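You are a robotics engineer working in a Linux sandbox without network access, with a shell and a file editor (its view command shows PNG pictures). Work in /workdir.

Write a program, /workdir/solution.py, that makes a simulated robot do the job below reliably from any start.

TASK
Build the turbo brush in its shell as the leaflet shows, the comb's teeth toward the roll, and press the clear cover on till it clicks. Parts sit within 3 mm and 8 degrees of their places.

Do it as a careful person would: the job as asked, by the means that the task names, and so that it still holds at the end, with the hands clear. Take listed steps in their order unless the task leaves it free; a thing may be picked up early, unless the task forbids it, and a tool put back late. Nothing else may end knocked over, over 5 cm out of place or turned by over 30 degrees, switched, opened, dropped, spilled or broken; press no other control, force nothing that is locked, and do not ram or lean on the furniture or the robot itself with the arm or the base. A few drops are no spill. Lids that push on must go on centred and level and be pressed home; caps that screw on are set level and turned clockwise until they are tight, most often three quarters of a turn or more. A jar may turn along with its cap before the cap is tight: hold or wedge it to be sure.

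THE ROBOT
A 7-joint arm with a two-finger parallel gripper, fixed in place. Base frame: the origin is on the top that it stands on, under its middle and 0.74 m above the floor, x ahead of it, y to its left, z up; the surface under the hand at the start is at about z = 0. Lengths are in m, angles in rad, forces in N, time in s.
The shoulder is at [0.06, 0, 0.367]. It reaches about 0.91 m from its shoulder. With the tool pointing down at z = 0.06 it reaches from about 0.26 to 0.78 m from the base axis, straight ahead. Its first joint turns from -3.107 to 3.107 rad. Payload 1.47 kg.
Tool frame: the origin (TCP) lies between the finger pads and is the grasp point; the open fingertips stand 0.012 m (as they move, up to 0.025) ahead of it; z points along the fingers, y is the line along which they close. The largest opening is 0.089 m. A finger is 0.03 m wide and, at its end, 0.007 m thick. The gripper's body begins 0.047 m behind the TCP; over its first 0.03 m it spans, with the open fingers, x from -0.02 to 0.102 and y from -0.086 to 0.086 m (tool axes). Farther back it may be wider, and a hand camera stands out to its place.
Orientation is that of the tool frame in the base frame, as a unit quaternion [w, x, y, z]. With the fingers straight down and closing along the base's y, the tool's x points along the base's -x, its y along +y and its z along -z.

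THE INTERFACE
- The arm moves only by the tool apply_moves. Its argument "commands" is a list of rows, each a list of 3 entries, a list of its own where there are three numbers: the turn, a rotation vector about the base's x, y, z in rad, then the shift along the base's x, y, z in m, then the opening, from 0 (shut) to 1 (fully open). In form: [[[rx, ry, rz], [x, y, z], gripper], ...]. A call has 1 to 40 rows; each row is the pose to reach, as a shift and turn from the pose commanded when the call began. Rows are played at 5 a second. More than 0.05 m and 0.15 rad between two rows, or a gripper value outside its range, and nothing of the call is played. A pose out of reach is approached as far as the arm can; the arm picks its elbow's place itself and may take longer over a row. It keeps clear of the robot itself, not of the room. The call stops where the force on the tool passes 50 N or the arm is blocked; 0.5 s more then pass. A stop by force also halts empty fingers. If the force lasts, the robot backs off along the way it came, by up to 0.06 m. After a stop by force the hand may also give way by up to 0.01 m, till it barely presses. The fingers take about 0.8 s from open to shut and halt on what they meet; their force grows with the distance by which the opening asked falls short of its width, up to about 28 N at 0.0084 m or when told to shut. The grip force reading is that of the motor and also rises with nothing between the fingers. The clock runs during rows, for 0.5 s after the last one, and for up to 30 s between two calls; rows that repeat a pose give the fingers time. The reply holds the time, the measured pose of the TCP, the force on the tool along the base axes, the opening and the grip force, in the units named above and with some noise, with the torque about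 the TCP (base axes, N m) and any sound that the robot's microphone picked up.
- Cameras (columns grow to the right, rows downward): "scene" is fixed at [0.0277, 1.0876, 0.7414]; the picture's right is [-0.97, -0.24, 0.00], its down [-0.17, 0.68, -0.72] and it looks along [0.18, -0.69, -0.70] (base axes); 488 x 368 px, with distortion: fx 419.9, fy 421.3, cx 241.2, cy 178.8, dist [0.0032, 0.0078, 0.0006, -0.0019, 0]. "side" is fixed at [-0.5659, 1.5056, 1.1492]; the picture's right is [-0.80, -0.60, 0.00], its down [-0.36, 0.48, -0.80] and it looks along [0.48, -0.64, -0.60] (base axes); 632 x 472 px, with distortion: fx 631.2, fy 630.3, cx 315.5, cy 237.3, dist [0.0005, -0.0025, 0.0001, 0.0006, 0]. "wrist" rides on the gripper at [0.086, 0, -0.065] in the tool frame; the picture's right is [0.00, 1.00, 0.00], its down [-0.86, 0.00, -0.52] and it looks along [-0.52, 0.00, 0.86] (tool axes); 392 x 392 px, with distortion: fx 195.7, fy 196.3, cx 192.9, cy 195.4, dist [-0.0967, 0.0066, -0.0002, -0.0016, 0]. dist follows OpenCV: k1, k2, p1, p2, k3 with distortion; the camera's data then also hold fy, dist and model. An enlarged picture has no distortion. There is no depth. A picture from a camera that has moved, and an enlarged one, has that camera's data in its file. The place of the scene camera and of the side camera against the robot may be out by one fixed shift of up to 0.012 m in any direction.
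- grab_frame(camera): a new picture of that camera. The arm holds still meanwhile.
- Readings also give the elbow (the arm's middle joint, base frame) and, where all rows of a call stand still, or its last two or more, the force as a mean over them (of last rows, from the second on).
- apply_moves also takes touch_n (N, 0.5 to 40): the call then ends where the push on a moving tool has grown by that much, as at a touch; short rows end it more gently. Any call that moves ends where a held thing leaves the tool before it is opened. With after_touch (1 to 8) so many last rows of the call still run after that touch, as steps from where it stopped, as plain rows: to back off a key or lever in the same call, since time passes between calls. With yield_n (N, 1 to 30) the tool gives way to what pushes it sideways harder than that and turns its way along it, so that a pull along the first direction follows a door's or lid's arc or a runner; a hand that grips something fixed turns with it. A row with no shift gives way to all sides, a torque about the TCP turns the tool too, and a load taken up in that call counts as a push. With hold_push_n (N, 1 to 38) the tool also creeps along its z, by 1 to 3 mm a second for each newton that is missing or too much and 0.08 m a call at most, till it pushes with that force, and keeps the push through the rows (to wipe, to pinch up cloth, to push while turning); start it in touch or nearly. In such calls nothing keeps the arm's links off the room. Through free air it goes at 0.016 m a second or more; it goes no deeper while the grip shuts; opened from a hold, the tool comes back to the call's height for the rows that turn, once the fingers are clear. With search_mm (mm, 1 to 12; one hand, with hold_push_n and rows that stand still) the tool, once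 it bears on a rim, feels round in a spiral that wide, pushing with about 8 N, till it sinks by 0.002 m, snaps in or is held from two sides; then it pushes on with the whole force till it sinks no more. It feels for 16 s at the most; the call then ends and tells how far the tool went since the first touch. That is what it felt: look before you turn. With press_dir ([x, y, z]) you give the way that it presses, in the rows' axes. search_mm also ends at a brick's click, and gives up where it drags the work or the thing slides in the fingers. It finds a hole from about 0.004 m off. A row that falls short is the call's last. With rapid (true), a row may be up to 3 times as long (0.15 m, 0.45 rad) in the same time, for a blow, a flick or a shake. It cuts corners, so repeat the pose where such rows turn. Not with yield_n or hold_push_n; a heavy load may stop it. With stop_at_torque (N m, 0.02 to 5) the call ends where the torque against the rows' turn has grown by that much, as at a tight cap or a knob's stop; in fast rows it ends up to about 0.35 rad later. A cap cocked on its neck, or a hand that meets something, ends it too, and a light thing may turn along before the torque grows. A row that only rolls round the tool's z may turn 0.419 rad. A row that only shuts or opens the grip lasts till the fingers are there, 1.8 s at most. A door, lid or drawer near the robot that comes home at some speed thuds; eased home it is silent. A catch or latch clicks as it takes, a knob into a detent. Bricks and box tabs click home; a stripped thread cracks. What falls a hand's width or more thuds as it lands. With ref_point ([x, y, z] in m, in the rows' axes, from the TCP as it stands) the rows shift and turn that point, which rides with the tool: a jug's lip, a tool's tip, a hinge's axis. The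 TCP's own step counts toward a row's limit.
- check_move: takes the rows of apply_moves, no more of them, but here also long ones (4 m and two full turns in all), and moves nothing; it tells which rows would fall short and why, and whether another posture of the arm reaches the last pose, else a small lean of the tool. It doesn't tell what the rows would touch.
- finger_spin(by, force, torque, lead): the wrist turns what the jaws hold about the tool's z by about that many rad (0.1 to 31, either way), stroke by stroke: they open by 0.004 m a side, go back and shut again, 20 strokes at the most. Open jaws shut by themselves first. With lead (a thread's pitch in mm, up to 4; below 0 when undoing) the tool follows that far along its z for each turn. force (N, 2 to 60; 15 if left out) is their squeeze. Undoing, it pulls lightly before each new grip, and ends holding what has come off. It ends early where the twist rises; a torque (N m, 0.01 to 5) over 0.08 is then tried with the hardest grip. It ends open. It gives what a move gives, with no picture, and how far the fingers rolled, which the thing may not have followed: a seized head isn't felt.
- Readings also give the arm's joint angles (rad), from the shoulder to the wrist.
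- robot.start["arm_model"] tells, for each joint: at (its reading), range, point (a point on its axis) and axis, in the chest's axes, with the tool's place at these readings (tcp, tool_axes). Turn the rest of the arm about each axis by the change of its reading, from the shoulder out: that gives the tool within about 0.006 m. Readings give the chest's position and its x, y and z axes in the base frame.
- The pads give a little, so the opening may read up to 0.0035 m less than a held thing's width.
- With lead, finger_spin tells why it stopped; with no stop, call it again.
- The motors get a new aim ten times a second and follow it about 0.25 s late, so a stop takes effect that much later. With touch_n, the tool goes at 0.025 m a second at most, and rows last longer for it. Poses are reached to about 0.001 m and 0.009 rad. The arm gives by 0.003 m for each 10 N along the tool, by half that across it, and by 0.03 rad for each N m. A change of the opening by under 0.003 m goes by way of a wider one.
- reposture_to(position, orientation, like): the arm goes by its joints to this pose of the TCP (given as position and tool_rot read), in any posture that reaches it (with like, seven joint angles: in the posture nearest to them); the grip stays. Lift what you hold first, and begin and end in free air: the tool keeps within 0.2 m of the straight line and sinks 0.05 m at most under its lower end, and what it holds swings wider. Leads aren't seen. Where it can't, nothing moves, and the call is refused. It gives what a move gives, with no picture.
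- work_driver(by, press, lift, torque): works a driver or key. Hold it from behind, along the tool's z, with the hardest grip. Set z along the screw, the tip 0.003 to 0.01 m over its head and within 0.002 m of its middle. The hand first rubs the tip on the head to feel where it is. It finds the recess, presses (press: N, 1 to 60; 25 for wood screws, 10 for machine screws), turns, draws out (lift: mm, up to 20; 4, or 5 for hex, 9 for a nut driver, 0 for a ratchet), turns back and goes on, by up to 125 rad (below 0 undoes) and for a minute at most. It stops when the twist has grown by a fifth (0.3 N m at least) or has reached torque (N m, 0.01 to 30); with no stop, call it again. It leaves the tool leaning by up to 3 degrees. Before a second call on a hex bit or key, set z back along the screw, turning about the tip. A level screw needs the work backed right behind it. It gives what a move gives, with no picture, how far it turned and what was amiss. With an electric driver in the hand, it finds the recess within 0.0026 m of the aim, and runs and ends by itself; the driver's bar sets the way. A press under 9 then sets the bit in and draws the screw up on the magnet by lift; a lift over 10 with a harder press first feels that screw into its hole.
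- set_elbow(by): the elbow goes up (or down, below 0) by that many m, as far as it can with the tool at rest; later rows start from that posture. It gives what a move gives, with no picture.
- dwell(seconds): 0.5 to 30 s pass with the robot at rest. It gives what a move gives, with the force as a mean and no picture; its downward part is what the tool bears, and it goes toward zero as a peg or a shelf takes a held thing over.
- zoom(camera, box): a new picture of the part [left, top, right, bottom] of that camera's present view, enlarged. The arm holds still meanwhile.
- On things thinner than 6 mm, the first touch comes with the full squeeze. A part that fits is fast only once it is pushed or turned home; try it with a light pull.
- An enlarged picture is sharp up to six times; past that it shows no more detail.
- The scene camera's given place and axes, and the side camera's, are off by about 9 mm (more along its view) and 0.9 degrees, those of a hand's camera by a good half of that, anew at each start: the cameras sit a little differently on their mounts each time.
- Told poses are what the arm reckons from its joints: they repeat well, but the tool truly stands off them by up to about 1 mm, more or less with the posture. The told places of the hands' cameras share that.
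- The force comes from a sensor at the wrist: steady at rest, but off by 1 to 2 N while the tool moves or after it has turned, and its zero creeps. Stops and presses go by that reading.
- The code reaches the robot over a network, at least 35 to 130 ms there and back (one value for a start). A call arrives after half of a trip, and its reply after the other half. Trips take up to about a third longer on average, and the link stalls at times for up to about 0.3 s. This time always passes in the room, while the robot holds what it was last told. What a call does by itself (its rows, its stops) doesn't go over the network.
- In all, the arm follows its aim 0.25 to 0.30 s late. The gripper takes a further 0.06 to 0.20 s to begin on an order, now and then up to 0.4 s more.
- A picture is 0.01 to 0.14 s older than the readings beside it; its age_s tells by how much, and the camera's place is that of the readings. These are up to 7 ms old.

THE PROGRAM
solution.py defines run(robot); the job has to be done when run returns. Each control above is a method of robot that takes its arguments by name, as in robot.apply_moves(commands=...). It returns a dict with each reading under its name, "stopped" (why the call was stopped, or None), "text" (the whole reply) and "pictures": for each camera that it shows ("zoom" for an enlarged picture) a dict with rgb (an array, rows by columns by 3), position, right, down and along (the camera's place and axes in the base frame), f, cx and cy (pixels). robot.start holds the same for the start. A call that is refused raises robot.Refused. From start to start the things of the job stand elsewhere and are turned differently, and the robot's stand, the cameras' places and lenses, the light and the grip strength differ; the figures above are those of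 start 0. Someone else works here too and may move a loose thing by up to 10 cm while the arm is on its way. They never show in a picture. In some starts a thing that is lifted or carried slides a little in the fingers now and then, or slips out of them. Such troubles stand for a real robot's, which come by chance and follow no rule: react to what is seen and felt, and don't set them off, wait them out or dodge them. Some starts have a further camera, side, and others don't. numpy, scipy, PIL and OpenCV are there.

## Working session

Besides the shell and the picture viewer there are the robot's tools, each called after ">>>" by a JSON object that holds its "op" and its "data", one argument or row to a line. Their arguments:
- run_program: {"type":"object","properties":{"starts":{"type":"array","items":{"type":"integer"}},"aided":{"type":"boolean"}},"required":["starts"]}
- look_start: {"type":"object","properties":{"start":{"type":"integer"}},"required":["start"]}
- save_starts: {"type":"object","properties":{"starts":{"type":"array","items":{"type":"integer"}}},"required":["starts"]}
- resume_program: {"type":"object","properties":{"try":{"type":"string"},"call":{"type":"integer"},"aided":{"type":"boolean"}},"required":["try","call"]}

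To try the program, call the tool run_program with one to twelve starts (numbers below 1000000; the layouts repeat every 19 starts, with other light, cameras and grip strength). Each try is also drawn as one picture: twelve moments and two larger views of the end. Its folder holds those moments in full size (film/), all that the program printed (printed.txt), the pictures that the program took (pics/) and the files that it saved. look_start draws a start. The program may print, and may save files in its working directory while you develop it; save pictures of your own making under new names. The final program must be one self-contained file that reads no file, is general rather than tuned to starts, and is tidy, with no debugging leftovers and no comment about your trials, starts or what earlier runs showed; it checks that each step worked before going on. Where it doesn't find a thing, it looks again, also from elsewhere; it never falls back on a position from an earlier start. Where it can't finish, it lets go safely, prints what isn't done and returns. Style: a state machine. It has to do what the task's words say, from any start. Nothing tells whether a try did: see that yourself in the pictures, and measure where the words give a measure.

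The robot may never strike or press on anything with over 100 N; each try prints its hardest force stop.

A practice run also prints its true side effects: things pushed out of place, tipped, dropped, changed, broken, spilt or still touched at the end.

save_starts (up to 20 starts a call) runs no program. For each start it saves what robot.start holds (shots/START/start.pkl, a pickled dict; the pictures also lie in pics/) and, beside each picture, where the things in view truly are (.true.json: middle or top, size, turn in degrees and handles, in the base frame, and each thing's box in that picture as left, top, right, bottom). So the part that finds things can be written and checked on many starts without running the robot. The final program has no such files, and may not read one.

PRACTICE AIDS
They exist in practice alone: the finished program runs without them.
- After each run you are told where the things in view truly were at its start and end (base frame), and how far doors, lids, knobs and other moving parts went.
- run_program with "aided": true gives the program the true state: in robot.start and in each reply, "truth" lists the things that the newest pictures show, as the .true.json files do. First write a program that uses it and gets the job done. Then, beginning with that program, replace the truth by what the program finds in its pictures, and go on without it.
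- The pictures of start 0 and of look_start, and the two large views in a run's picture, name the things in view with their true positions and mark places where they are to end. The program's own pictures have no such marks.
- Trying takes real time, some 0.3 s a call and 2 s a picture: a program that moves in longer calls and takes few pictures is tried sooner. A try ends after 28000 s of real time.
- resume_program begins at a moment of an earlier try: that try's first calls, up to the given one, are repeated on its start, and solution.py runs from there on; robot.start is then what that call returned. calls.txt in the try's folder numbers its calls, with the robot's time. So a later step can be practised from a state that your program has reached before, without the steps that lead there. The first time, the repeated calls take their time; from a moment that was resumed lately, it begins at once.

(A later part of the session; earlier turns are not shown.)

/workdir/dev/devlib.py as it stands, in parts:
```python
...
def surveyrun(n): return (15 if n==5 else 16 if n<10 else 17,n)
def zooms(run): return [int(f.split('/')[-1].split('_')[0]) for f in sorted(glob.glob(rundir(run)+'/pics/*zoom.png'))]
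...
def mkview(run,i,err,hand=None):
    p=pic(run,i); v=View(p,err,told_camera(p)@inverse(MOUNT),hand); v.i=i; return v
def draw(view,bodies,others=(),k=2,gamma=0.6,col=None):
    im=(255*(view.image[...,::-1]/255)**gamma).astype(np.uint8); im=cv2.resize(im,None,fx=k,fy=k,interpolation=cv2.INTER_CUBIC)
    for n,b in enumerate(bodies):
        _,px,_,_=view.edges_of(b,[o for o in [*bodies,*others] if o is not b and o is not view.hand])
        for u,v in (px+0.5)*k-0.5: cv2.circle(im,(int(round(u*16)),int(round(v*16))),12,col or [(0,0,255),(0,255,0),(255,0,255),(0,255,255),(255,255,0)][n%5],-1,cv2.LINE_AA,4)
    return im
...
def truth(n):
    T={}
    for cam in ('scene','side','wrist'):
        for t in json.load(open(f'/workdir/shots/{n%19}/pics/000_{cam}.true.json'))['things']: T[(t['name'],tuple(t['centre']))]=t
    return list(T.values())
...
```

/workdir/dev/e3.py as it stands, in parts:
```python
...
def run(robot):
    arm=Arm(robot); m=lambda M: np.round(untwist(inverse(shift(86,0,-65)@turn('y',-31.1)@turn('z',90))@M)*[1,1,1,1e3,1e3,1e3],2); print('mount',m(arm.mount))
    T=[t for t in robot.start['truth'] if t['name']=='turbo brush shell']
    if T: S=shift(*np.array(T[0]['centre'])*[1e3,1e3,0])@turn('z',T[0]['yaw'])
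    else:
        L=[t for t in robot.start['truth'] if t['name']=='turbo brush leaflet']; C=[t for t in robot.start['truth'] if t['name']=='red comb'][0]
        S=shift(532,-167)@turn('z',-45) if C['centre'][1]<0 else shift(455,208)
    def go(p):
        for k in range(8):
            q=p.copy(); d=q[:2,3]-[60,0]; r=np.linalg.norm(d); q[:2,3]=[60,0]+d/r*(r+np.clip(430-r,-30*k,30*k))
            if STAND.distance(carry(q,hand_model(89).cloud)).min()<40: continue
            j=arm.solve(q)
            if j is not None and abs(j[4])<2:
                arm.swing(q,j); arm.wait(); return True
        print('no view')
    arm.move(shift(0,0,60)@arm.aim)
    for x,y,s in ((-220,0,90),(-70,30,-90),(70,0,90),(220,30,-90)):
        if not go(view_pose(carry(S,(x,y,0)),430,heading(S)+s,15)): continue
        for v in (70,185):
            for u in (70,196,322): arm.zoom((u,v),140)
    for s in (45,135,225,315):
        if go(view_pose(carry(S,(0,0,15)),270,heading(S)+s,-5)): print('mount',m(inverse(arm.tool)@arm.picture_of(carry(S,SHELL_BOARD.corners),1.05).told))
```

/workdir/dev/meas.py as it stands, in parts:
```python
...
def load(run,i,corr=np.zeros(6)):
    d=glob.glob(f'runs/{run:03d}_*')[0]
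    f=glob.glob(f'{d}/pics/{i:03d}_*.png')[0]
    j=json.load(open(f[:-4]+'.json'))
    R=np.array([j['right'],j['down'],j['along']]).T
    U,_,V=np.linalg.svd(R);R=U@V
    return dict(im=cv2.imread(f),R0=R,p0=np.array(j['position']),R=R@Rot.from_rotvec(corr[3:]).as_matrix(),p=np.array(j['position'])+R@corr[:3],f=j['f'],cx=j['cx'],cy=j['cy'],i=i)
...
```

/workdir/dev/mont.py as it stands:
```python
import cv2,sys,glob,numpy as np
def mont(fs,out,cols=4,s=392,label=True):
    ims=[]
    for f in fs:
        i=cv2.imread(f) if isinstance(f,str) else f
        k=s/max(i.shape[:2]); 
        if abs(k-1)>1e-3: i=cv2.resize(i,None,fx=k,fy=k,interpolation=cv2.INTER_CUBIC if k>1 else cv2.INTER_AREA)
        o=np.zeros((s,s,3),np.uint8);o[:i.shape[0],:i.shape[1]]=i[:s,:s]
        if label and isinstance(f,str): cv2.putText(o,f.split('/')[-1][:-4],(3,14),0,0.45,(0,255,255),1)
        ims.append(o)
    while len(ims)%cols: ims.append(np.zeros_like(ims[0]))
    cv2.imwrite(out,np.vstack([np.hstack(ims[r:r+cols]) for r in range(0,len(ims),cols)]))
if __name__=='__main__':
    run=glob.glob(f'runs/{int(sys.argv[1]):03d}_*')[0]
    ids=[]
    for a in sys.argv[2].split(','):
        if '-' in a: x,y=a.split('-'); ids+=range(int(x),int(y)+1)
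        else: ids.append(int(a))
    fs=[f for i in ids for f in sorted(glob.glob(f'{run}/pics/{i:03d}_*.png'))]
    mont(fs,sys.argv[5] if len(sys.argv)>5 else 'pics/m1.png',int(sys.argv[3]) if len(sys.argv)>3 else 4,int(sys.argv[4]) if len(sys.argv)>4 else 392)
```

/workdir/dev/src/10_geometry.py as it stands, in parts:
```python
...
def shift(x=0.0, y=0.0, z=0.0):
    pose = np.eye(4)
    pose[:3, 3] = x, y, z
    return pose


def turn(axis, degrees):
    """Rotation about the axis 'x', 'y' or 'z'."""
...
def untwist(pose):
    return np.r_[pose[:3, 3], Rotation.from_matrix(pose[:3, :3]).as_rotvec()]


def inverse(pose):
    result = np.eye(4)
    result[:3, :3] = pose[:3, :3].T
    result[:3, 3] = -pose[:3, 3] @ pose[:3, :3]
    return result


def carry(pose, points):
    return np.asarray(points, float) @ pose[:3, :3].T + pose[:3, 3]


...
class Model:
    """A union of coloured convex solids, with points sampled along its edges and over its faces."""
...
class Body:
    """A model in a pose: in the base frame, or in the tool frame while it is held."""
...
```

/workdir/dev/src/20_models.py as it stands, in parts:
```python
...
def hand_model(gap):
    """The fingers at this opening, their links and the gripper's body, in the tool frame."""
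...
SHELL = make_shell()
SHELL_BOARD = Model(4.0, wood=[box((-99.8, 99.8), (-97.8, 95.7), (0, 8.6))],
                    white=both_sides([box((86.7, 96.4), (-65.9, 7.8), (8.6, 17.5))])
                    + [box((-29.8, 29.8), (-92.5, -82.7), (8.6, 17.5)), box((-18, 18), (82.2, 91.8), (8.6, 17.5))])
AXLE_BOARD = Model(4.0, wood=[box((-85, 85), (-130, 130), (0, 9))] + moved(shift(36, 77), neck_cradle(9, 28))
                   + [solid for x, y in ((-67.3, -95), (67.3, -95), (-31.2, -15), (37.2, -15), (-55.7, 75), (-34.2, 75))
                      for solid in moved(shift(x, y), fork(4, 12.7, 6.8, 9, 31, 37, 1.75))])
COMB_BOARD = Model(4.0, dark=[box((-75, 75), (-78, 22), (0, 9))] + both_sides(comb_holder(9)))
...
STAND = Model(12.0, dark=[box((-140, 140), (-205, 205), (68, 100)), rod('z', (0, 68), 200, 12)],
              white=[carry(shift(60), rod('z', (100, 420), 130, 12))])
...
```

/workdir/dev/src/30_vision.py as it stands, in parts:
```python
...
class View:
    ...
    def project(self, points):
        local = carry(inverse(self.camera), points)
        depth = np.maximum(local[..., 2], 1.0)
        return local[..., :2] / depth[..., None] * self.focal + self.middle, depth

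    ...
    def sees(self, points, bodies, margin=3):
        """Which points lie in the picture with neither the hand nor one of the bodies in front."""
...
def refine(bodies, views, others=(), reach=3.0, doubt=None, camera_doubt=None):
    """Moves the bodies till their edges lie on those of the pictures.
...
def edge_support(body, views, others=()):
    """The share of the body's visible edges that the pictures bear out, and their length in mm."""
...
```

View /workdir/pics/v1.png

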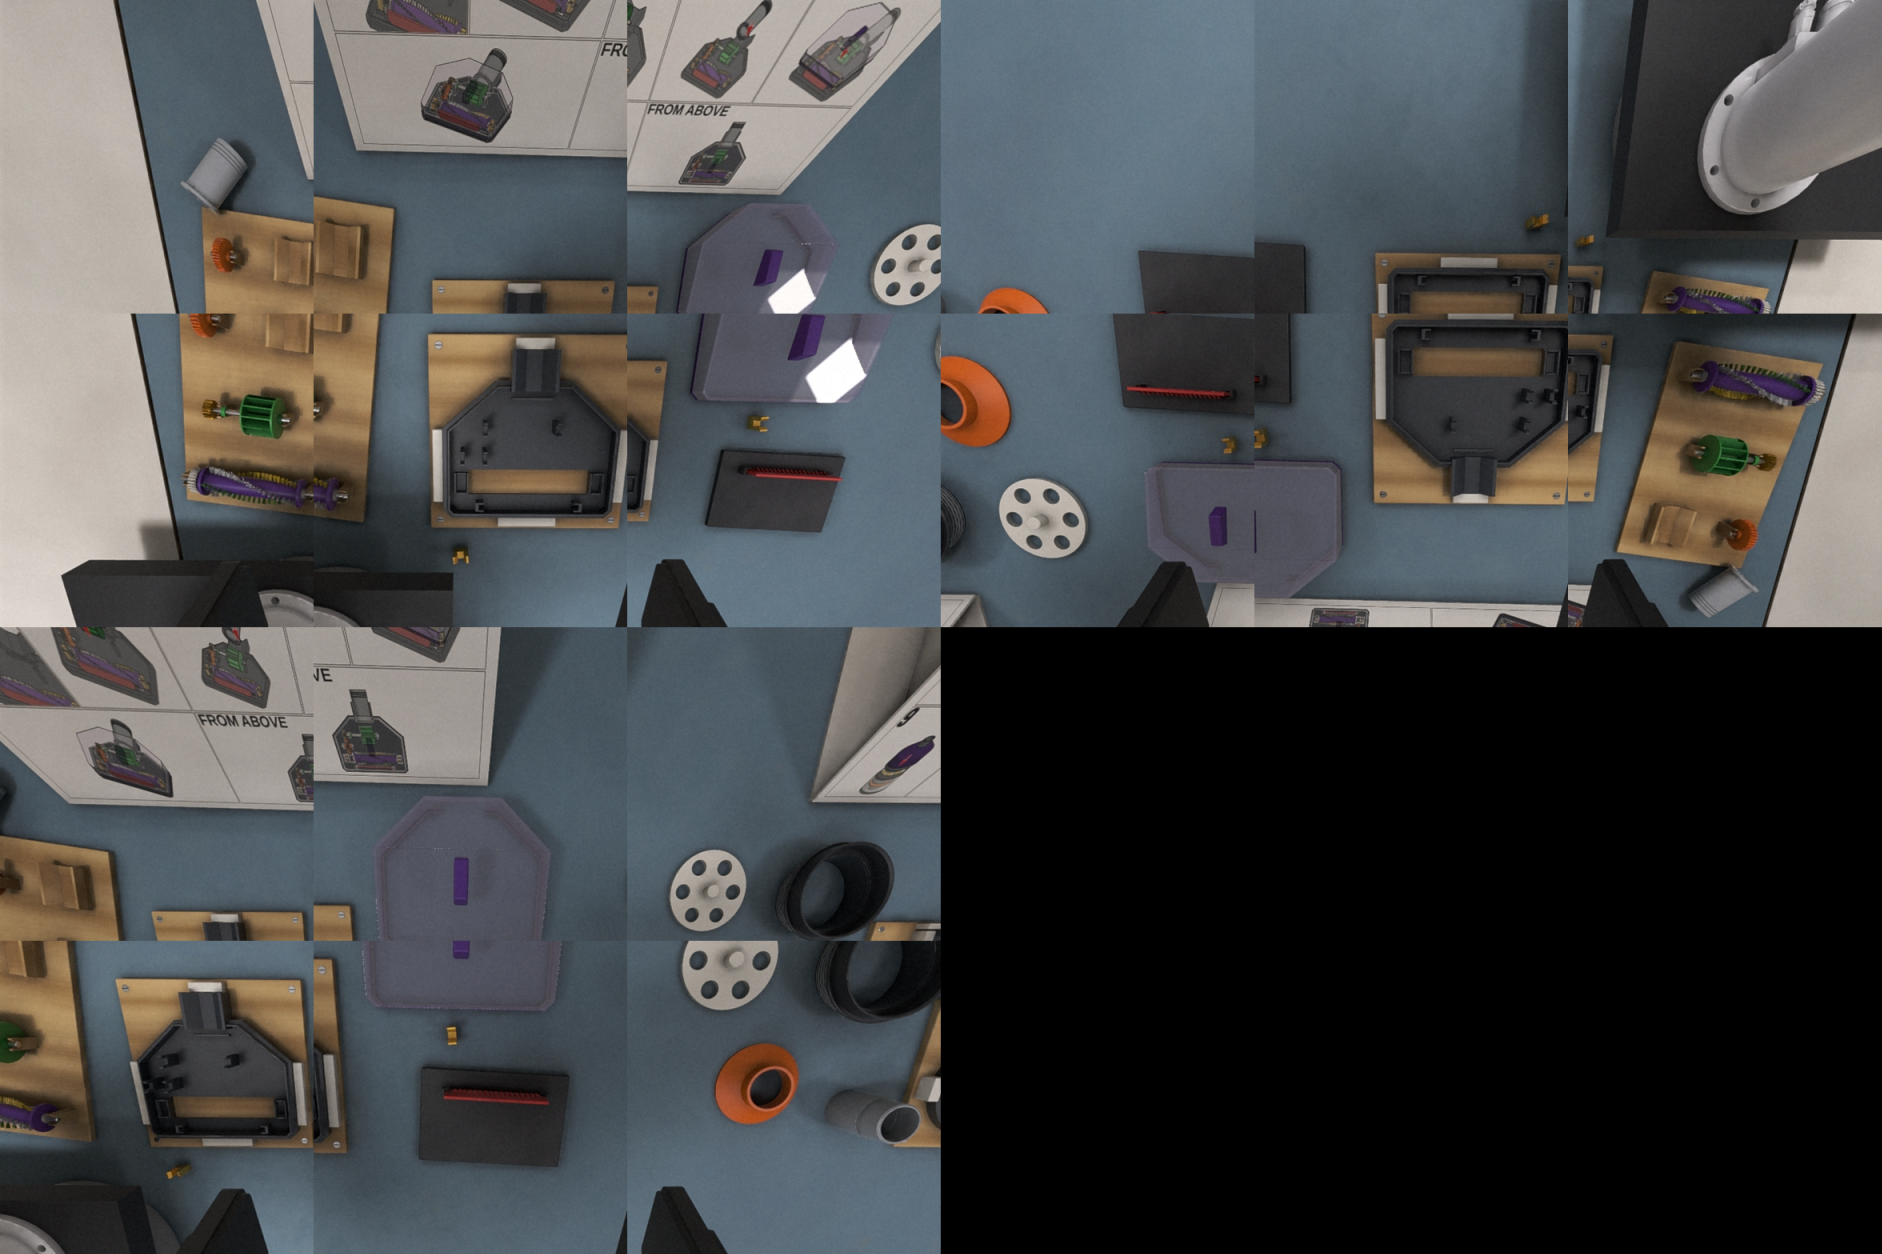

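```bash
cd /workdir/dev; cat > c1.py <<'E'
from devlib import *
import os
out={}
for n in range(19):
    r=surveyrun(n); z=zooms(r); err=np.eye(4)
    V=[mkview(r,i,err,Body(hand_model(89),np.eye(4),True)) for i in z]
    k=len(V)//6*6; cal=V[k:]
    T=truth(n); s=[t for t in T if t['name']=='turbo brush shell']
    S=shift(*np.array(s[0]['centre'])*[1e3,1e3,0])@turn('z',s[0]['yaw']) if s else {2:shift(540,-175)@turn('z',-45),13:shift(505,258)}[n]
    sh=Body(SHELL,S.copy()); bd=Body(SHELL_BOARD,S.copy())
    t0=time.time()
    refine([sh,bd],cal+V[:k],reach=8,doubt=[(2,2,.3,.1,.1,1)]*2,camera_doubt=(4,4,4,1,1,1))
    print(n,len(cal),np.round(untwist(inverse(S)@sh.pose)*[1,1,1,57,57,57],2),np.round(untwist(inverse(sh.pose)@bd.pose)*[1,1,1,57,57,57],2),np.round(untwist(err)*[1,1,1,1e3,1e3,1e3],1),np.round(edge_support(sh,cal,[bd]),2),round(time.time()-t0,1))
    out[n]=dict(err=err,shell=sh.pose)
pickle.dump(out,open('calib.pkl','wb'))
E
python c1.py; python - <<'E'
import json
t=json.load(open('/workdir/shots/12/pics/000_scene.true.json'))
for x in t['things']: print(x)
E
```

```text
0 4 [-0.   -0.43  0.39  0.03  0.03  0.05] [ 0.05 -0.08 -0.04 -0.1   0.05 -0.02] [-1.1  1.6  1.7  9.4 -5.3  8.9] [    0.7 20034. ] 1.2
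1 4 [-0.35  0.11  0.02 -0.01 -0.09  0.  ] [-0.01 -0.11  0.14 -0.05  0.09 -0.02] [ 1.5 -2.3  1.5  0.6 10.  -4.3] [    0.66 20304.  ] 1.2
2 4 [-0.19 -0.2  -0.08  0.04 -0.03  0.04] [-0.1  -0.06 -0.02 -0.17  0.02 -0.02] [ 1.4  0.2  2.3 -4.2  9.4 -7.1] [    0.62 20133.  ] 1.3
3 4 [0.24 0.82 3.02 0.31 0.05 0.05] [ 1.58  1.38 -7.63  0.66 -0.6  -0.26] [ 6.1  2.  18.5  1.7 -2.6  0.2] [    0.63 19980.  ] 1.3
4 4 [ 1.3  -0.76 -0.12  0.   -0.16 -0.05] [ 0.03 -0.1   0.08 -0.15  0.09  0.  ] [-2.  -0.9 -4.2 -5.1  4.2  4.8] [    0.66 20373.  ] 1.3
5 4 [ 0.34 -0.84  0.12 -0.06 -0.08  0.06] [ 0.01 -0.11 -0.08 -0.15  0.09 -0.01] [-0.8  0.   7.2  4.9 -9.6 -1.4] [    0.69 20106.  ] 1.2
6 4 [ 0.22  0.4  -0.15  0.04 -0.05  0.01] [-0.   -0.06 -0.2  -0.05  0.01 -0.02] [ 1.3 -1.4 -0.4  0.5  7.7  3.1] [    0.71 20334.  ] 1.2
7 4 [-0.47  0.3   0.29  0.03  0.02  0.02] [ 0.04 -0.06 -0.05 -0.15  0.06 -0.03] [  3.5  -2.9 -13.3  -4.5  -1.    1.6] [    0.68 20706.  ] 1.3
8 4 [-1.69 -1.13 -0.53 -0.08  0.04  0.33] [ 0.06 -0.1   0.09 -0.03  0.11 -0.05] [  0.2   9.5  -0.9  -4.6  -6.9 -11.3] [    0.68 20031.  ] 1.2
9 4 [-0.19 -0.01  0.02  0.03 -0.04 -0.02] [-0.02 -0.05 -0.23 -0.14  0.02 -0.03] [ 1.  -2.8  7.7  9.7 -4.6 -7.5] [    0.69 20019.  ] 1.8
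10 4 [ 0.24 -0.1   0.12 -0.06 -0.1   0.01] [-0.04 -0.12 -0.09 -0.02  0.04 -0.05] [ 0.9 -1.3  3.3 -8.6 -3.6  4.5] [    0.69 20094.  ] 1.7
11 4 [ 0.35  0.01 -0.17  0.01 -0.09 -0.01] [-0.08 -0.03  0.16 -0.19  0.04 -0.03] [-1.3 -1.5 -1.9 -0.4 10.4  2.3] [    0.61 20307.  ] 1.6
12 3 [-1.04  0.98 -0.34 -0.02  0.08  0.07] [ 0.07 -0.06  0.06 -0.07  0.04 -0.01] [ 3.6  1.1 -3.9 -8.1 -2.2 -7.1] [    0.65 15303.  ] 1.0
13 4 [-0.17  0.16 -0.77  0.03  0.07  0.05] [-0.02 -0.18  0.11 -0.01 -0.   -0.03] [ 0.3 -3.7  1.5 -4.4 -3.4  5.1] [    0.61 19614.  ] 1.3
14 4 [ 0.06 -0.47  0.31  0.02  0.15  0.03] [-0.01 -0.13  0.06 -0.14 -0.09 -0.03] [ 1.3  0.6  7.6  0.1 -3.1  0.3] [    0.67 20052.  ] 1.4
15 3 [-0.21 -0.3  -0.03 -0.03  0.02  0.1 ] [ 0.03 -0.07  0.02 -0.07 -0.   -0.02] [ -2.9  -2.3   5.5   1.9   8.4 -12.9] [    0.68 15006.  ] 1.0
16 4 [ 0.37 -0.    0.   -0.03 -0.13  0.01] [-0.03 -0.1   0.15 -0.07  0.12 -0.03] [ 3.4 -6.4 -3.7  4.6  2.9 -0.9] [    0.64 20595.  ] 1.2
17 4 [ 1.19 -0.27  0.6   0.   -0.21 -0.23] [-0.1  -0.22 -0.07 -0.07 -0.   -0.07] [-2.8 -3.8 -6.4  6.8  0.7  7.6] [    0.67 20538.  ] 1.2
18 4 [-0.6  -0.11  0.01  0.01 -0.13  0.17] [-0.04 -0.12  0.15 -0.12  0.17 -0.01] [-1.9 -2.3 -1.1 -3.   0.  -2. ] [    0.64 20367.  ] 1.3
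{'name': 'red comb', 'centre': [0.229, -0.46, 0.024], 'size': [0.1, 0.007, 0.03], 'yaw': -93.0, 'tilt': 0, 'foot_top_z': [0.009, 0.039], 'box': [263, 270, 291, 307]}
{'name': 'bearing block', 'centre': [0.13, -0.137, 0.013], 'size': [0.008, 0.016, 0.025], 'yaw': 6.0, 'tilt': 0, 'foot_top_z': [0.0, 0.025], 'box': [163, 220, 171, 232]}
{'name': 'bearing block', 'centre': [0.286, -0.417, 0.013], 'size': [0.008, 0.016, 0.025], 'yaw': 95.0, 'tilt': 0, 'foot_top_z': [0.0, 0.025], 'box': [281, 264, 290, 275]}
{'name': 'small brush roll', 'centre': [0.212, 0.047, 0.034], 'size': [0.148, 0.033, 0.033], 'yaw': -98.0, 'tilt': 11, 'foot_top_z': [0.015, 0.053], 'box': [149, 155, 174, 188]}
{'name': 'green turbine', 'centre': [0.292, 0.038, 0.034], 'size': [0.089, 0.043, 0.043], 'yaw': -98.0, 'tilt': 15, 'foot_top_z': [0.008, 0.06], 'box': [178, 152, 199, 176]}
{'name': 'orange gear', 'centre': [0.386, 0.069, 0.034], 'size': [0.03, 0.034, 0.034], 'yaw': -98.0, 'tilt': 11, 'foot_top_z': [0.014, 0.054], 'box': [203, 140, 216, 152]}
{'name': 'hose neck', 'centre': [0.472, 0.07, 0.023], 'size': [0.041, 0.066, 0.041], 'yaw': -128.0, 'tilt': 11, 'foot_top_z': [-0.004, 0.05], 'box': [221, 131, 244, 148]}
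{'name': 'clear turbo brush cover', 'centre': [0.378, -0.426, 0.029], 'size': [0.172, 0.136, 0.058], 'yaw': -91.0, 'tilt': 0, 'foot_top_z': [0.0, 0.058], 'box': [275, 220, 353, 294]}
{'name': 'turbo brush leaflet', 'centre': [0.568, -0.243, 0.133], 'size': [0.42, 0.193, 0.265], 'yaw': -91.0, 'tilt': 0, 'foot_top_z': [0.0, 0.265], 'box': [253, 85, 419, 249]}
{'name': 'turbo brush shell', 'centre': [0.258, -0.205, 0.026], 'size': [0.172, 0.164, 0.033], 'yaw': -90.0, 'tilt': 0, 'foot_top_z': [0.009, 0.042], 'box': [180, 199, 256, 255]}
{'name': 'comb board', 'centre': [0.199, -0.458, 0.011], 'size': [0.15, 0.1, 0.022], 'yaw': -93.0, 'tilt': 0, 'foot_top_z': [0.0, 0.022], 'box': [229, 268, 305, 339]}
{'name': 'white cone deck', 'centre': [0.382, -0.66, 0.01], 'size': [0.104, 0.102, 0.02], 'yaw': -90.0, 'tilt': 0, 'foot_top_z': [0.0, 0.02], 'box': [368, 304, 420, 348]}
```

```bash
cd /workdir/dev; cat > c1.py <<'E'
from devlib import *
import os
out={}
BOTH=Model(3.0,dark=SHELL.solids,wood=SHELL_BOARD.solids[:1],white=SHELL_BOARD.solids[1:])
for n in range(19):
    r=surveyrun(n); z=zooms(r); err=np.eye(4)
    V=[mkview(r,i,err,Body(hand_model(89),np.eye(4),True)) for i in z]
    k=len(V)//6*6; cal=V[k:]
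    T=truth(n); s=[t for t in T if t['name']=='turbo brush shell']
    S=shift(*np.array(s[0]['centre'])*[1e3,1e3,0])@turn('z',s[0]['yaw']) if s else {2:shift(540,-175)@turn('z',-45),13:shift(505,258)}[n]
    sh=Body(BOTH,S.copy())
    t0=time.time()
    for reach in (12,3): refine([sh],cal+V[:k],reach=reach,doubt=[(2,2,.3,.1,.1,1)],camera_doubt=(4,4,10,1,1,1))
    print(n,len(cal),np.round(untwist(inverse(S)@sh.pose)*[1,1,1,57,57,57],2),np.round(untwist(err)*[1,1,1,1e3,1e3,1e3],1),np.round(edge_support(sh,cal),2),round(time.time()-t0,1))
    out[n]=dict(err=err,shell=sh.pose)
pickle.dump(out,open('calib.pkl','wb'))
E
python c1.py | cut -c1-120
cat >> devlib.py <<'E'
def survey(n):
    c=pickle.load(open('/workdir/dev/calib.pkl','rb'))[n]; r=surveyrun(n)
    V=[mkview(r,i,c['err'],Body(hand_model(89),np.eye(4),True)) for i in zooms(r)]; k=len(V)//6*6
    return V[:k],V[k:],c['shell']
def tpose(n,name,k=0):
    t=[t for t in truth(n) if t['name']==name]
    if len(t)<=k: return None
    return shift(*np.array(t[k]['centre'])*[1e3,1e3,0])@turn('z',t[k]['yaw'])
def best_views(V,pts,k=4):
    sc=[v.sees(pts,[]).mean()+0.01*v.focal/np.mean(v.project(pts)[1]) for v in V]
    return [V[i] for i in np.argsort(sc)[::-1][:k]]
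E
cat > v2.py <<'E'
from devlib import *
ims=[]
for n in (10,16):
    V,C,S=survey(n); b=Body(AXLE_BOARD,tpose(n,'axle board'))
    for v in best_views(V+C,carry(b.pose,b.model.cloud),2): ims.append(draw(v,[b]))
for n in (10,16):
    V,C,S=survey(n); b=Body(COMB_BOARD,tpose(n,'red comb'))
    for v in best_views(V+C,carry(b.pose,b.model.cloud),1): ims.append(draw(v,[b]))
mont(ims,'/workdir/pics/v1.png',3,640)
E
python v2.py
```

```text
0 4 [ 0.01 -0.47  0.59 -0.03  0.05  0.04] [-1.1  1.8  1.6  9.9 -5.3  8.9] [    0.74 25380.  ] 3.5
1 4 [-0.36  0.07  0.1  -0.07 -0.05 -0.01] [ 1.5 -2.2  1.4  0.7 10.  -4.3] [    0.71 25614.  ] 3.4
2 4 [-0.24 -0.24 -0.23 -0.05 -0.01  0.03] [ 1.4  0.   2.4 -4.5  9.4 -7.1] [    0.67 25161.  ] 3.5
3 4 [ 0.27  0.74 -1.26  0.   -0.03  0.05] [ 5.8 -3.3 22.2 -8.9 -1.6  0.5] [    0.69 25083.  ] 3.5
4 4 [ 1.31 -0.82 -0.19 -0.1  -0.15 -0.05] [-2.  -1.  -4.1 -5.4  4.3  4.7] [    0.71 25782.  ] 1.9
5 4 [ 0.34 -0.9  -0.02 -0.19 -0.04  0.06] [-0.8 -0.1  7.3  4.6 -9.6 -1.4] [    0.73 25263.  ] 2.6
6 4 [ 0.22  0.36 -0.52  0.01 -0.05 -0.  ] [ 1.2 -1.7 -0.1 -0.1  7.7  3.1] [    0.74 25443.  ] 2.5
7 4 [-0.46  0.27  0.48 -0.05  0.04  0.01] [  3.5  -2.6 -13.5  -4.1  -1.    1.6] [    0.73 25710.  ] 2.5
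8 4 [-1.68 -1.18 -1.03 -0.15  0.08  0.31] [  0.2   8.9  -0.5  -5.7  -6.8 -11.2] [    0.73 25395.  ] 2.6
9 4 [-0.2  -0.05 -0.31 -0.05 -0.04 -0.03] [ 0.9 -3.1  7.8  9.1 -4.6 -7.5] [    0.73 25371.  ] 2.6
10 4 [ 0.22 -0.15  0.04 -0.12 -0.09 -0.01] [ 0.9 -1.4  3.3 -8.8 -3.6  4.5] [    0.73 25449.  ] 2.6
11 4 [ 0.31 -0.02 -0.14 -0.1  -0.07 -0.03] [-1.3 -1.6 -1.9 -0.4 10.4  2.3] [    0.67 25548.  ] 2.4
12 3 [-1.03  0.94 -0.85 -0.11  0.12  0.07] [ 3.6  0.5 -3.5 -9.3 -2.1 -7.1] [    0.69 19170.  ] 1.4
13 4 [-0.18  0.09 -1.22 -0.04  0.08  0.04] [ 0.3 -4.2  1.9 -5.4 -3.3  5.1] [    0.64 24618.  ] 1.8
14 4 [ 0.05 -0.55  0.49 -0.09  0.12  0.01] [ 1.3  0.9  7.5  0.5 -3.2  0.3] [    0.7 25359. ] 2.0
15 3 [-0.2  -0.34 -0.15 -0.11  0.01  0.09] [ -2.9  -2.4   5.6   1.6   8.4 -12.9] [    0.72 19014.  ] 1.5
16 4 [ 0.35 -0.05  0.15 -0.11 -0.08 -0.  ] [ 3.4 -6.3 -3.8  4.8  3.  -0.9] [    0.69 25560.  ] 2.0
17 4 [ 1.15 -0.36  1.09 -0.11 -0.25 -0.27] [-2.9 -3.2 -6.8  7.8  0.7  7.7] [    0.7 25533. ] 2.2
18 4 [-0.63 -0.18  0.03 -0.1  -0.04  0.16] [-1.9 -2.4 -1.1 -3.   0.1 -1.9] [    0.69 25611.  ] 2.1Traceback (most recent call last):
  File "/workdir/dev/v2.py", line 5, in <module>
    for v in best_views(V+C,carry(b.pose,b.model.cloud),2): ims.append(draw(v,[b]))
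                            ~~~~~^^^^^^^^^^^^^^^^^^^^^^
  File "/workdir/dev/src/10_geometry.py", line 41, in carry
    return np.asarray(points, float) @ pose[:3, :3].T + pose[:3, 3]
                                       ~~~~^^^^^^^^
TypeError: 'NoneType' object is not subscriptable
```

View /workdir/pics/v1.png

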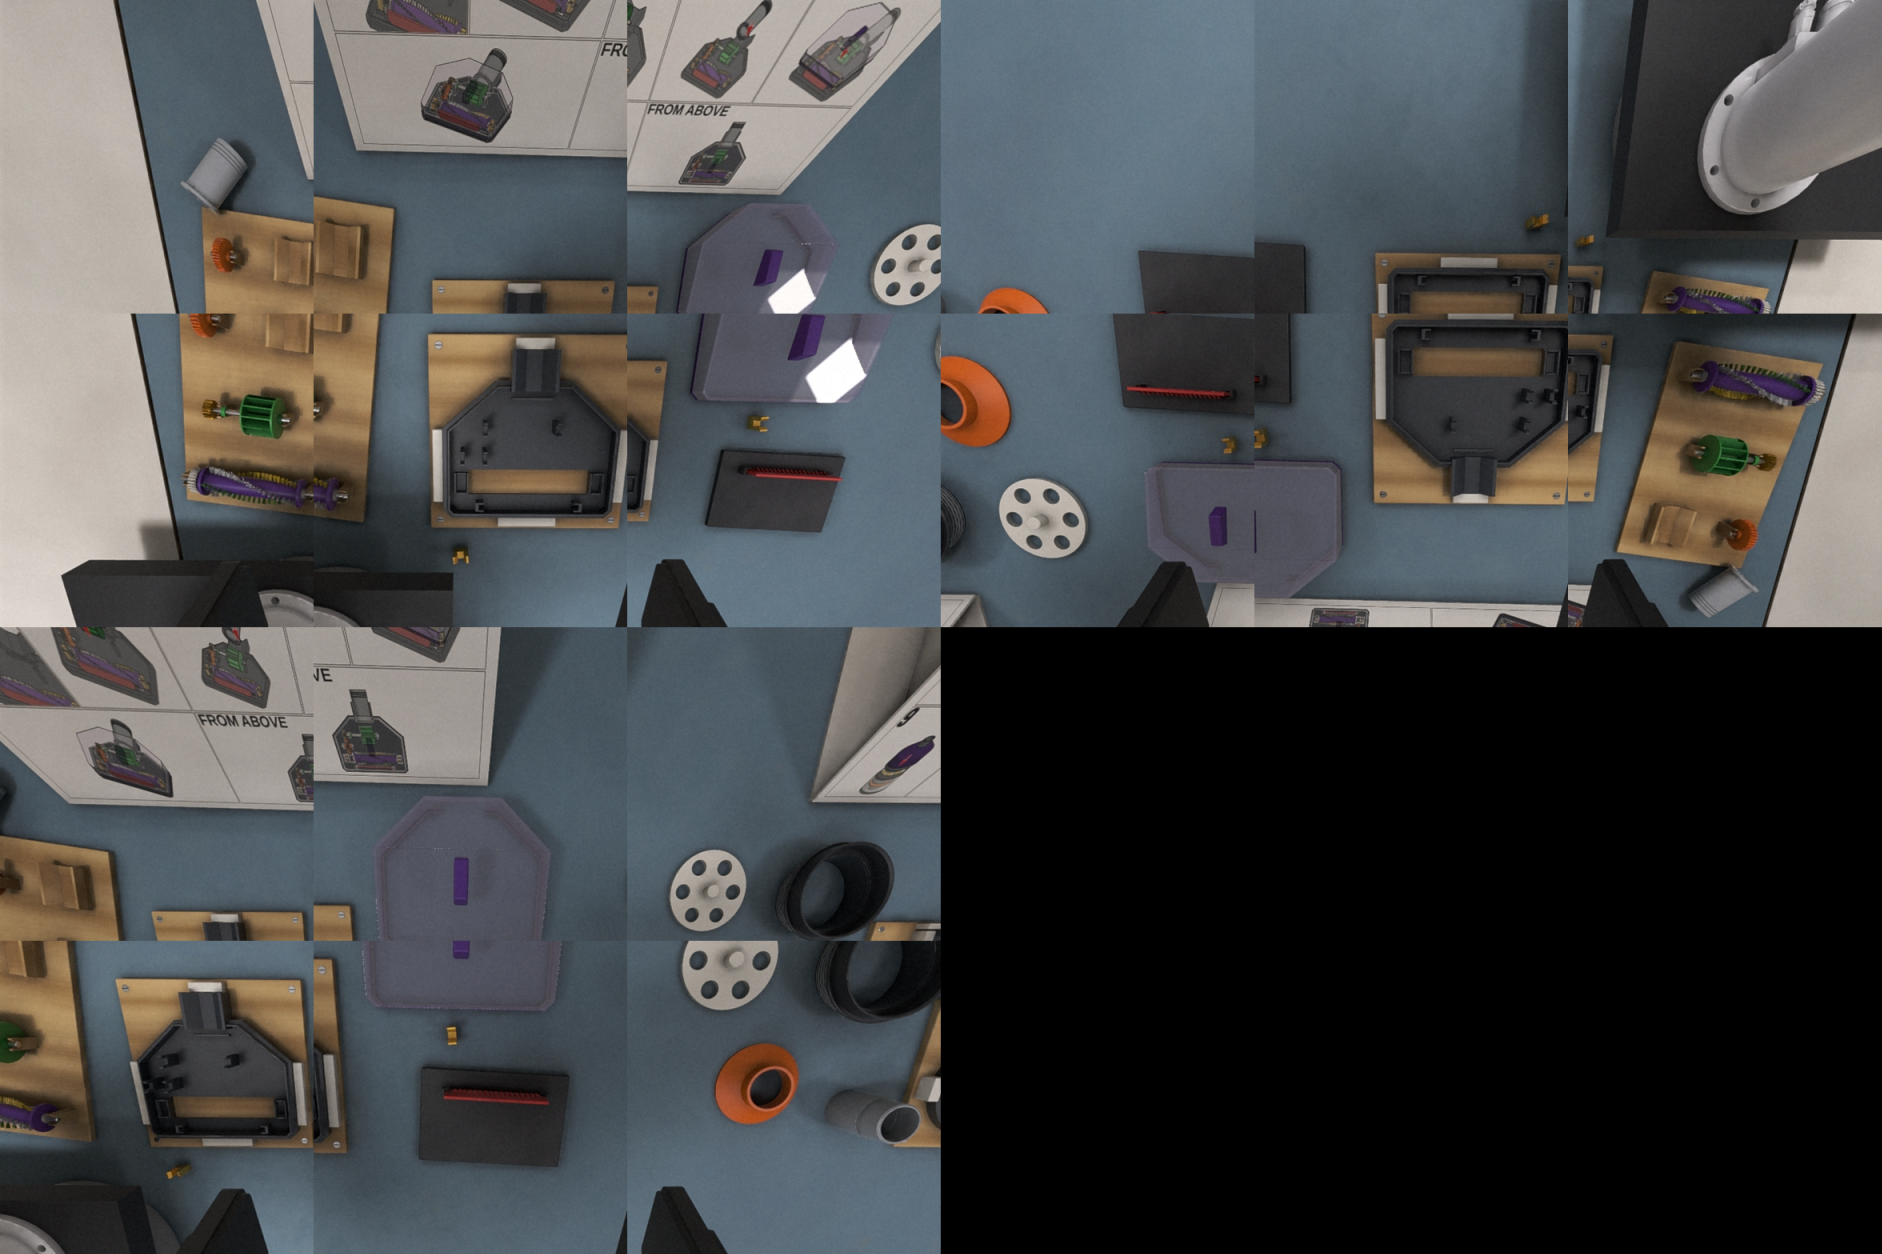

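```bash
cd /workdir/dev; sed -i 's/doubt=\[(2,2,.3,.1,.1,1)\]/doubt=[(2,2,.02,.02,.02,1)]/' c1.py; python c1.py | cut -c1-90 | head -5
cat > v2.py <<'E'
from devlib import *
for n in range(19):
    A=tpose(n,'axle board')
    if A is not None: print(n,[np.round(untwist(inverse(A)@tpose(n,k))[[0,1,5]],1) for k in ('small brush roll','green turbine','orange gear') if tpose(n,k) is not None])
ims=[]
for n in (12,16):
    V,C,S=survey(n); b=Body(AXLE_BOARD,tpose(n,'small brush roll')@shift(0,95))
    for v in best_views(V+C,carry(b.pose,b.model.cloud),2): ims.append(draw(v,[b]))
for n in (10,16):
    V,C,S=survey(n); b=Body(COMB_BOARD,tpose(n,'red comb'))
    for v in best_views(V+C,carry(b.pose,b.model.cloud),1): ims.append(draw(v,[b]))
mont(ims,'/workdir/pics/v1.png',3,640)
E
python v2.py
```

```text
0 4 [ 0.01 -0.47  0.01 -0.02  0.02  0.04] [-1.1  1.1  2.   8.6 -5.3  8.9] [    0.74 25389.
1 4 [-0.36  0.07  0.   -0.03 -0.03 -0.01] [ 1.5 -2.3  1.5  0.5 10.  -4.3] [    0.71 25599.
2 4 [-0.24 -0.24 -0.   -0.03 -0.    0.03] [ 1.4  0.3  2.2 -4.   9.3 -7. ] [    0.67 25164.
3 4 [ 0.26  0.74 -0.02  0.   -0.01  0.05] [ 5.8 -1.9 21.3 -6.2 -1.6  0.6] [    0.69 25023.
4 4 [ 1.3  -0.81 -0.   -0.05 -0.07 -0.05] [-2.  -0.8 -4.3 -4.9  4.2  4.7] [    0.71 25617.
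2 [array([ -0.5, -94.1,   0. ]), array([ -1.2, -14.2,   0. ]), array([-44.5,  76.3,   0. ])]
3 [array([ -0.7, -94.1,   0. ]), array([ -1.5, -14.1,   0. ]), array([-45.7,  75.5,   0. ])]
4 [array([  0.1, -94.1,   0. ]), array([ -1.7, -13.9,   0. ]), array([-45.1,  75.5,   0. ])]
7 [array([ -0.7, -95. ,   0. ]), array([ -2.3, -15. ,   0. ]), array([-44.7,  75.8,   0. ])]
9 [array([ -0.1, -94.1,   0. ]), array([ -1.3, -14.1,   0. ]), array([-45. ,  75.7,   0. ])]
10 [array([  0.1, -93.9,   0. ]), array([ -1.5, -14.1,   0. ]), array([-44.6,  75.8,   0. ])]
14 [array([ -0.5, -93.7,   0. ]), array([ -1.5, -14.7,   0. ]), array([-44.2,  75.7,   0. ])]
15 [array([ -1.3, -95. ,   0. ]), array([ -2.5, -14.9,   0. ]), array([-45.4,  75.6,   0. ])]
17 [array([ -0.7, -95. ,   0. ]), array([ -2.3, -15. ,   0. ]), array([-44.7,  75.8,   0. ])]
18 [array([ -0.5, -94.6,   0. ]), array([ -1.8, -14.9,   0. ]), array([-45.1,  76.1,   0. ])]
```

View /workdir/pics/v1.png

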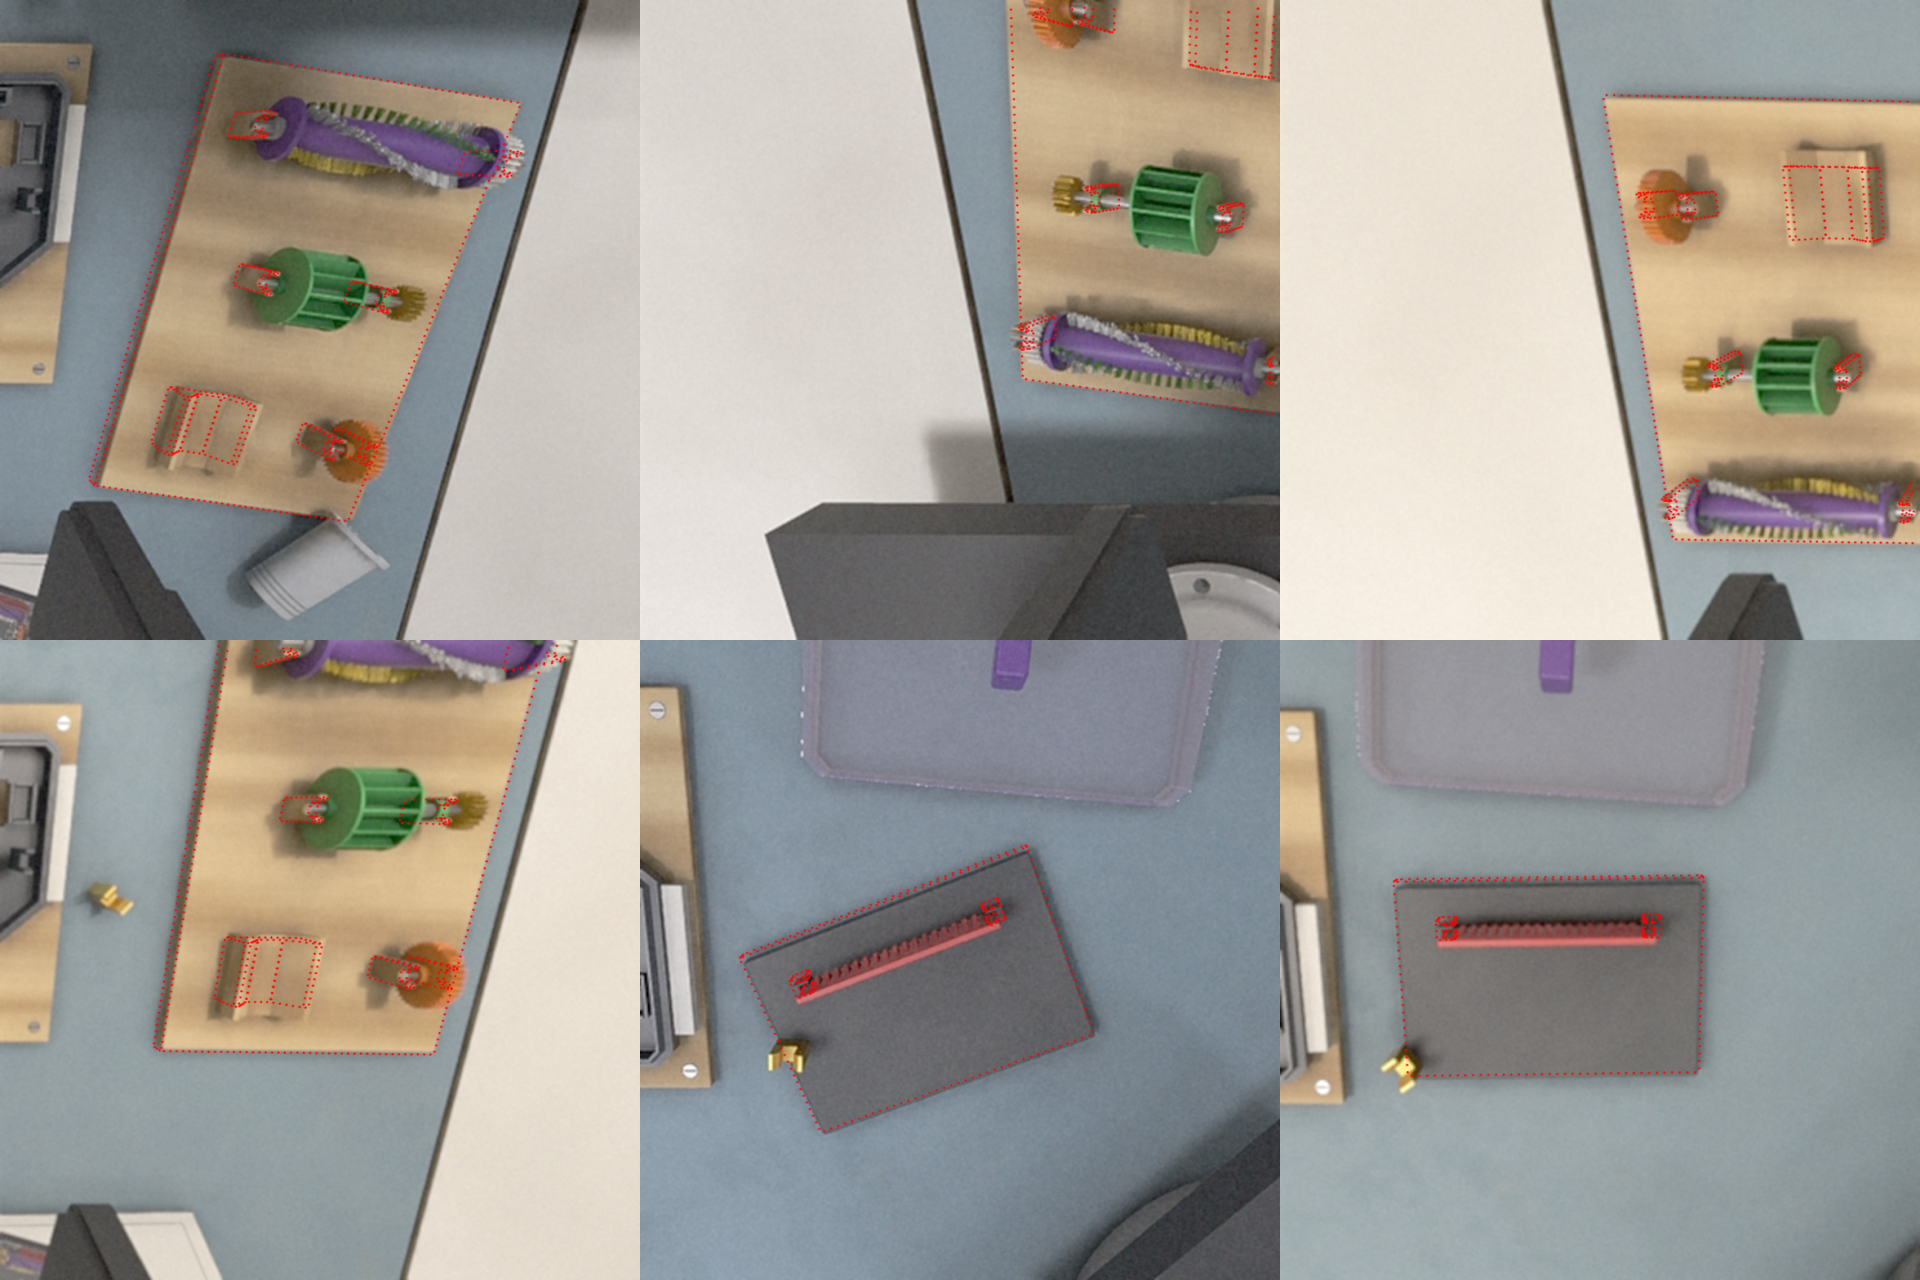

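```bash
cd /workdir/dev; cat > v2.py <<'E'
from devlib import *
ims=[]
b=Body(STAND,np.eye(4))
for n in (12,5,15):
    V,C,S=survey(n)
    for v in best_views(V+C,carry(b.pose,b.model.cloud[b.model.cloud[:,2]<110]),2): ims.append(draw(v,[b],gamma=0.45))
mont(ims,'/workdir/pics/v1.png',3,640)
E
python v2.py; python - <<'E'
import cv2,numpy as np
a=[cv2.imread(f'/workdir/shots/{n}/pics/000_{c}.png') for n,c in ((12,'scene'),(0,'scene'))]
a=[cv2.resize((255*(x/255)**.6).astype(np.uint8),None,fx=2,fy=2,interpolation=cv2.INTER_CUBIC) for x in a]
h=min(x.shape[0] for x in a)
cv2.imwrite('/workdir/pics/v2.png',np.hstack([x[:h] for x in a]))
E
```

```text
(no output)
```

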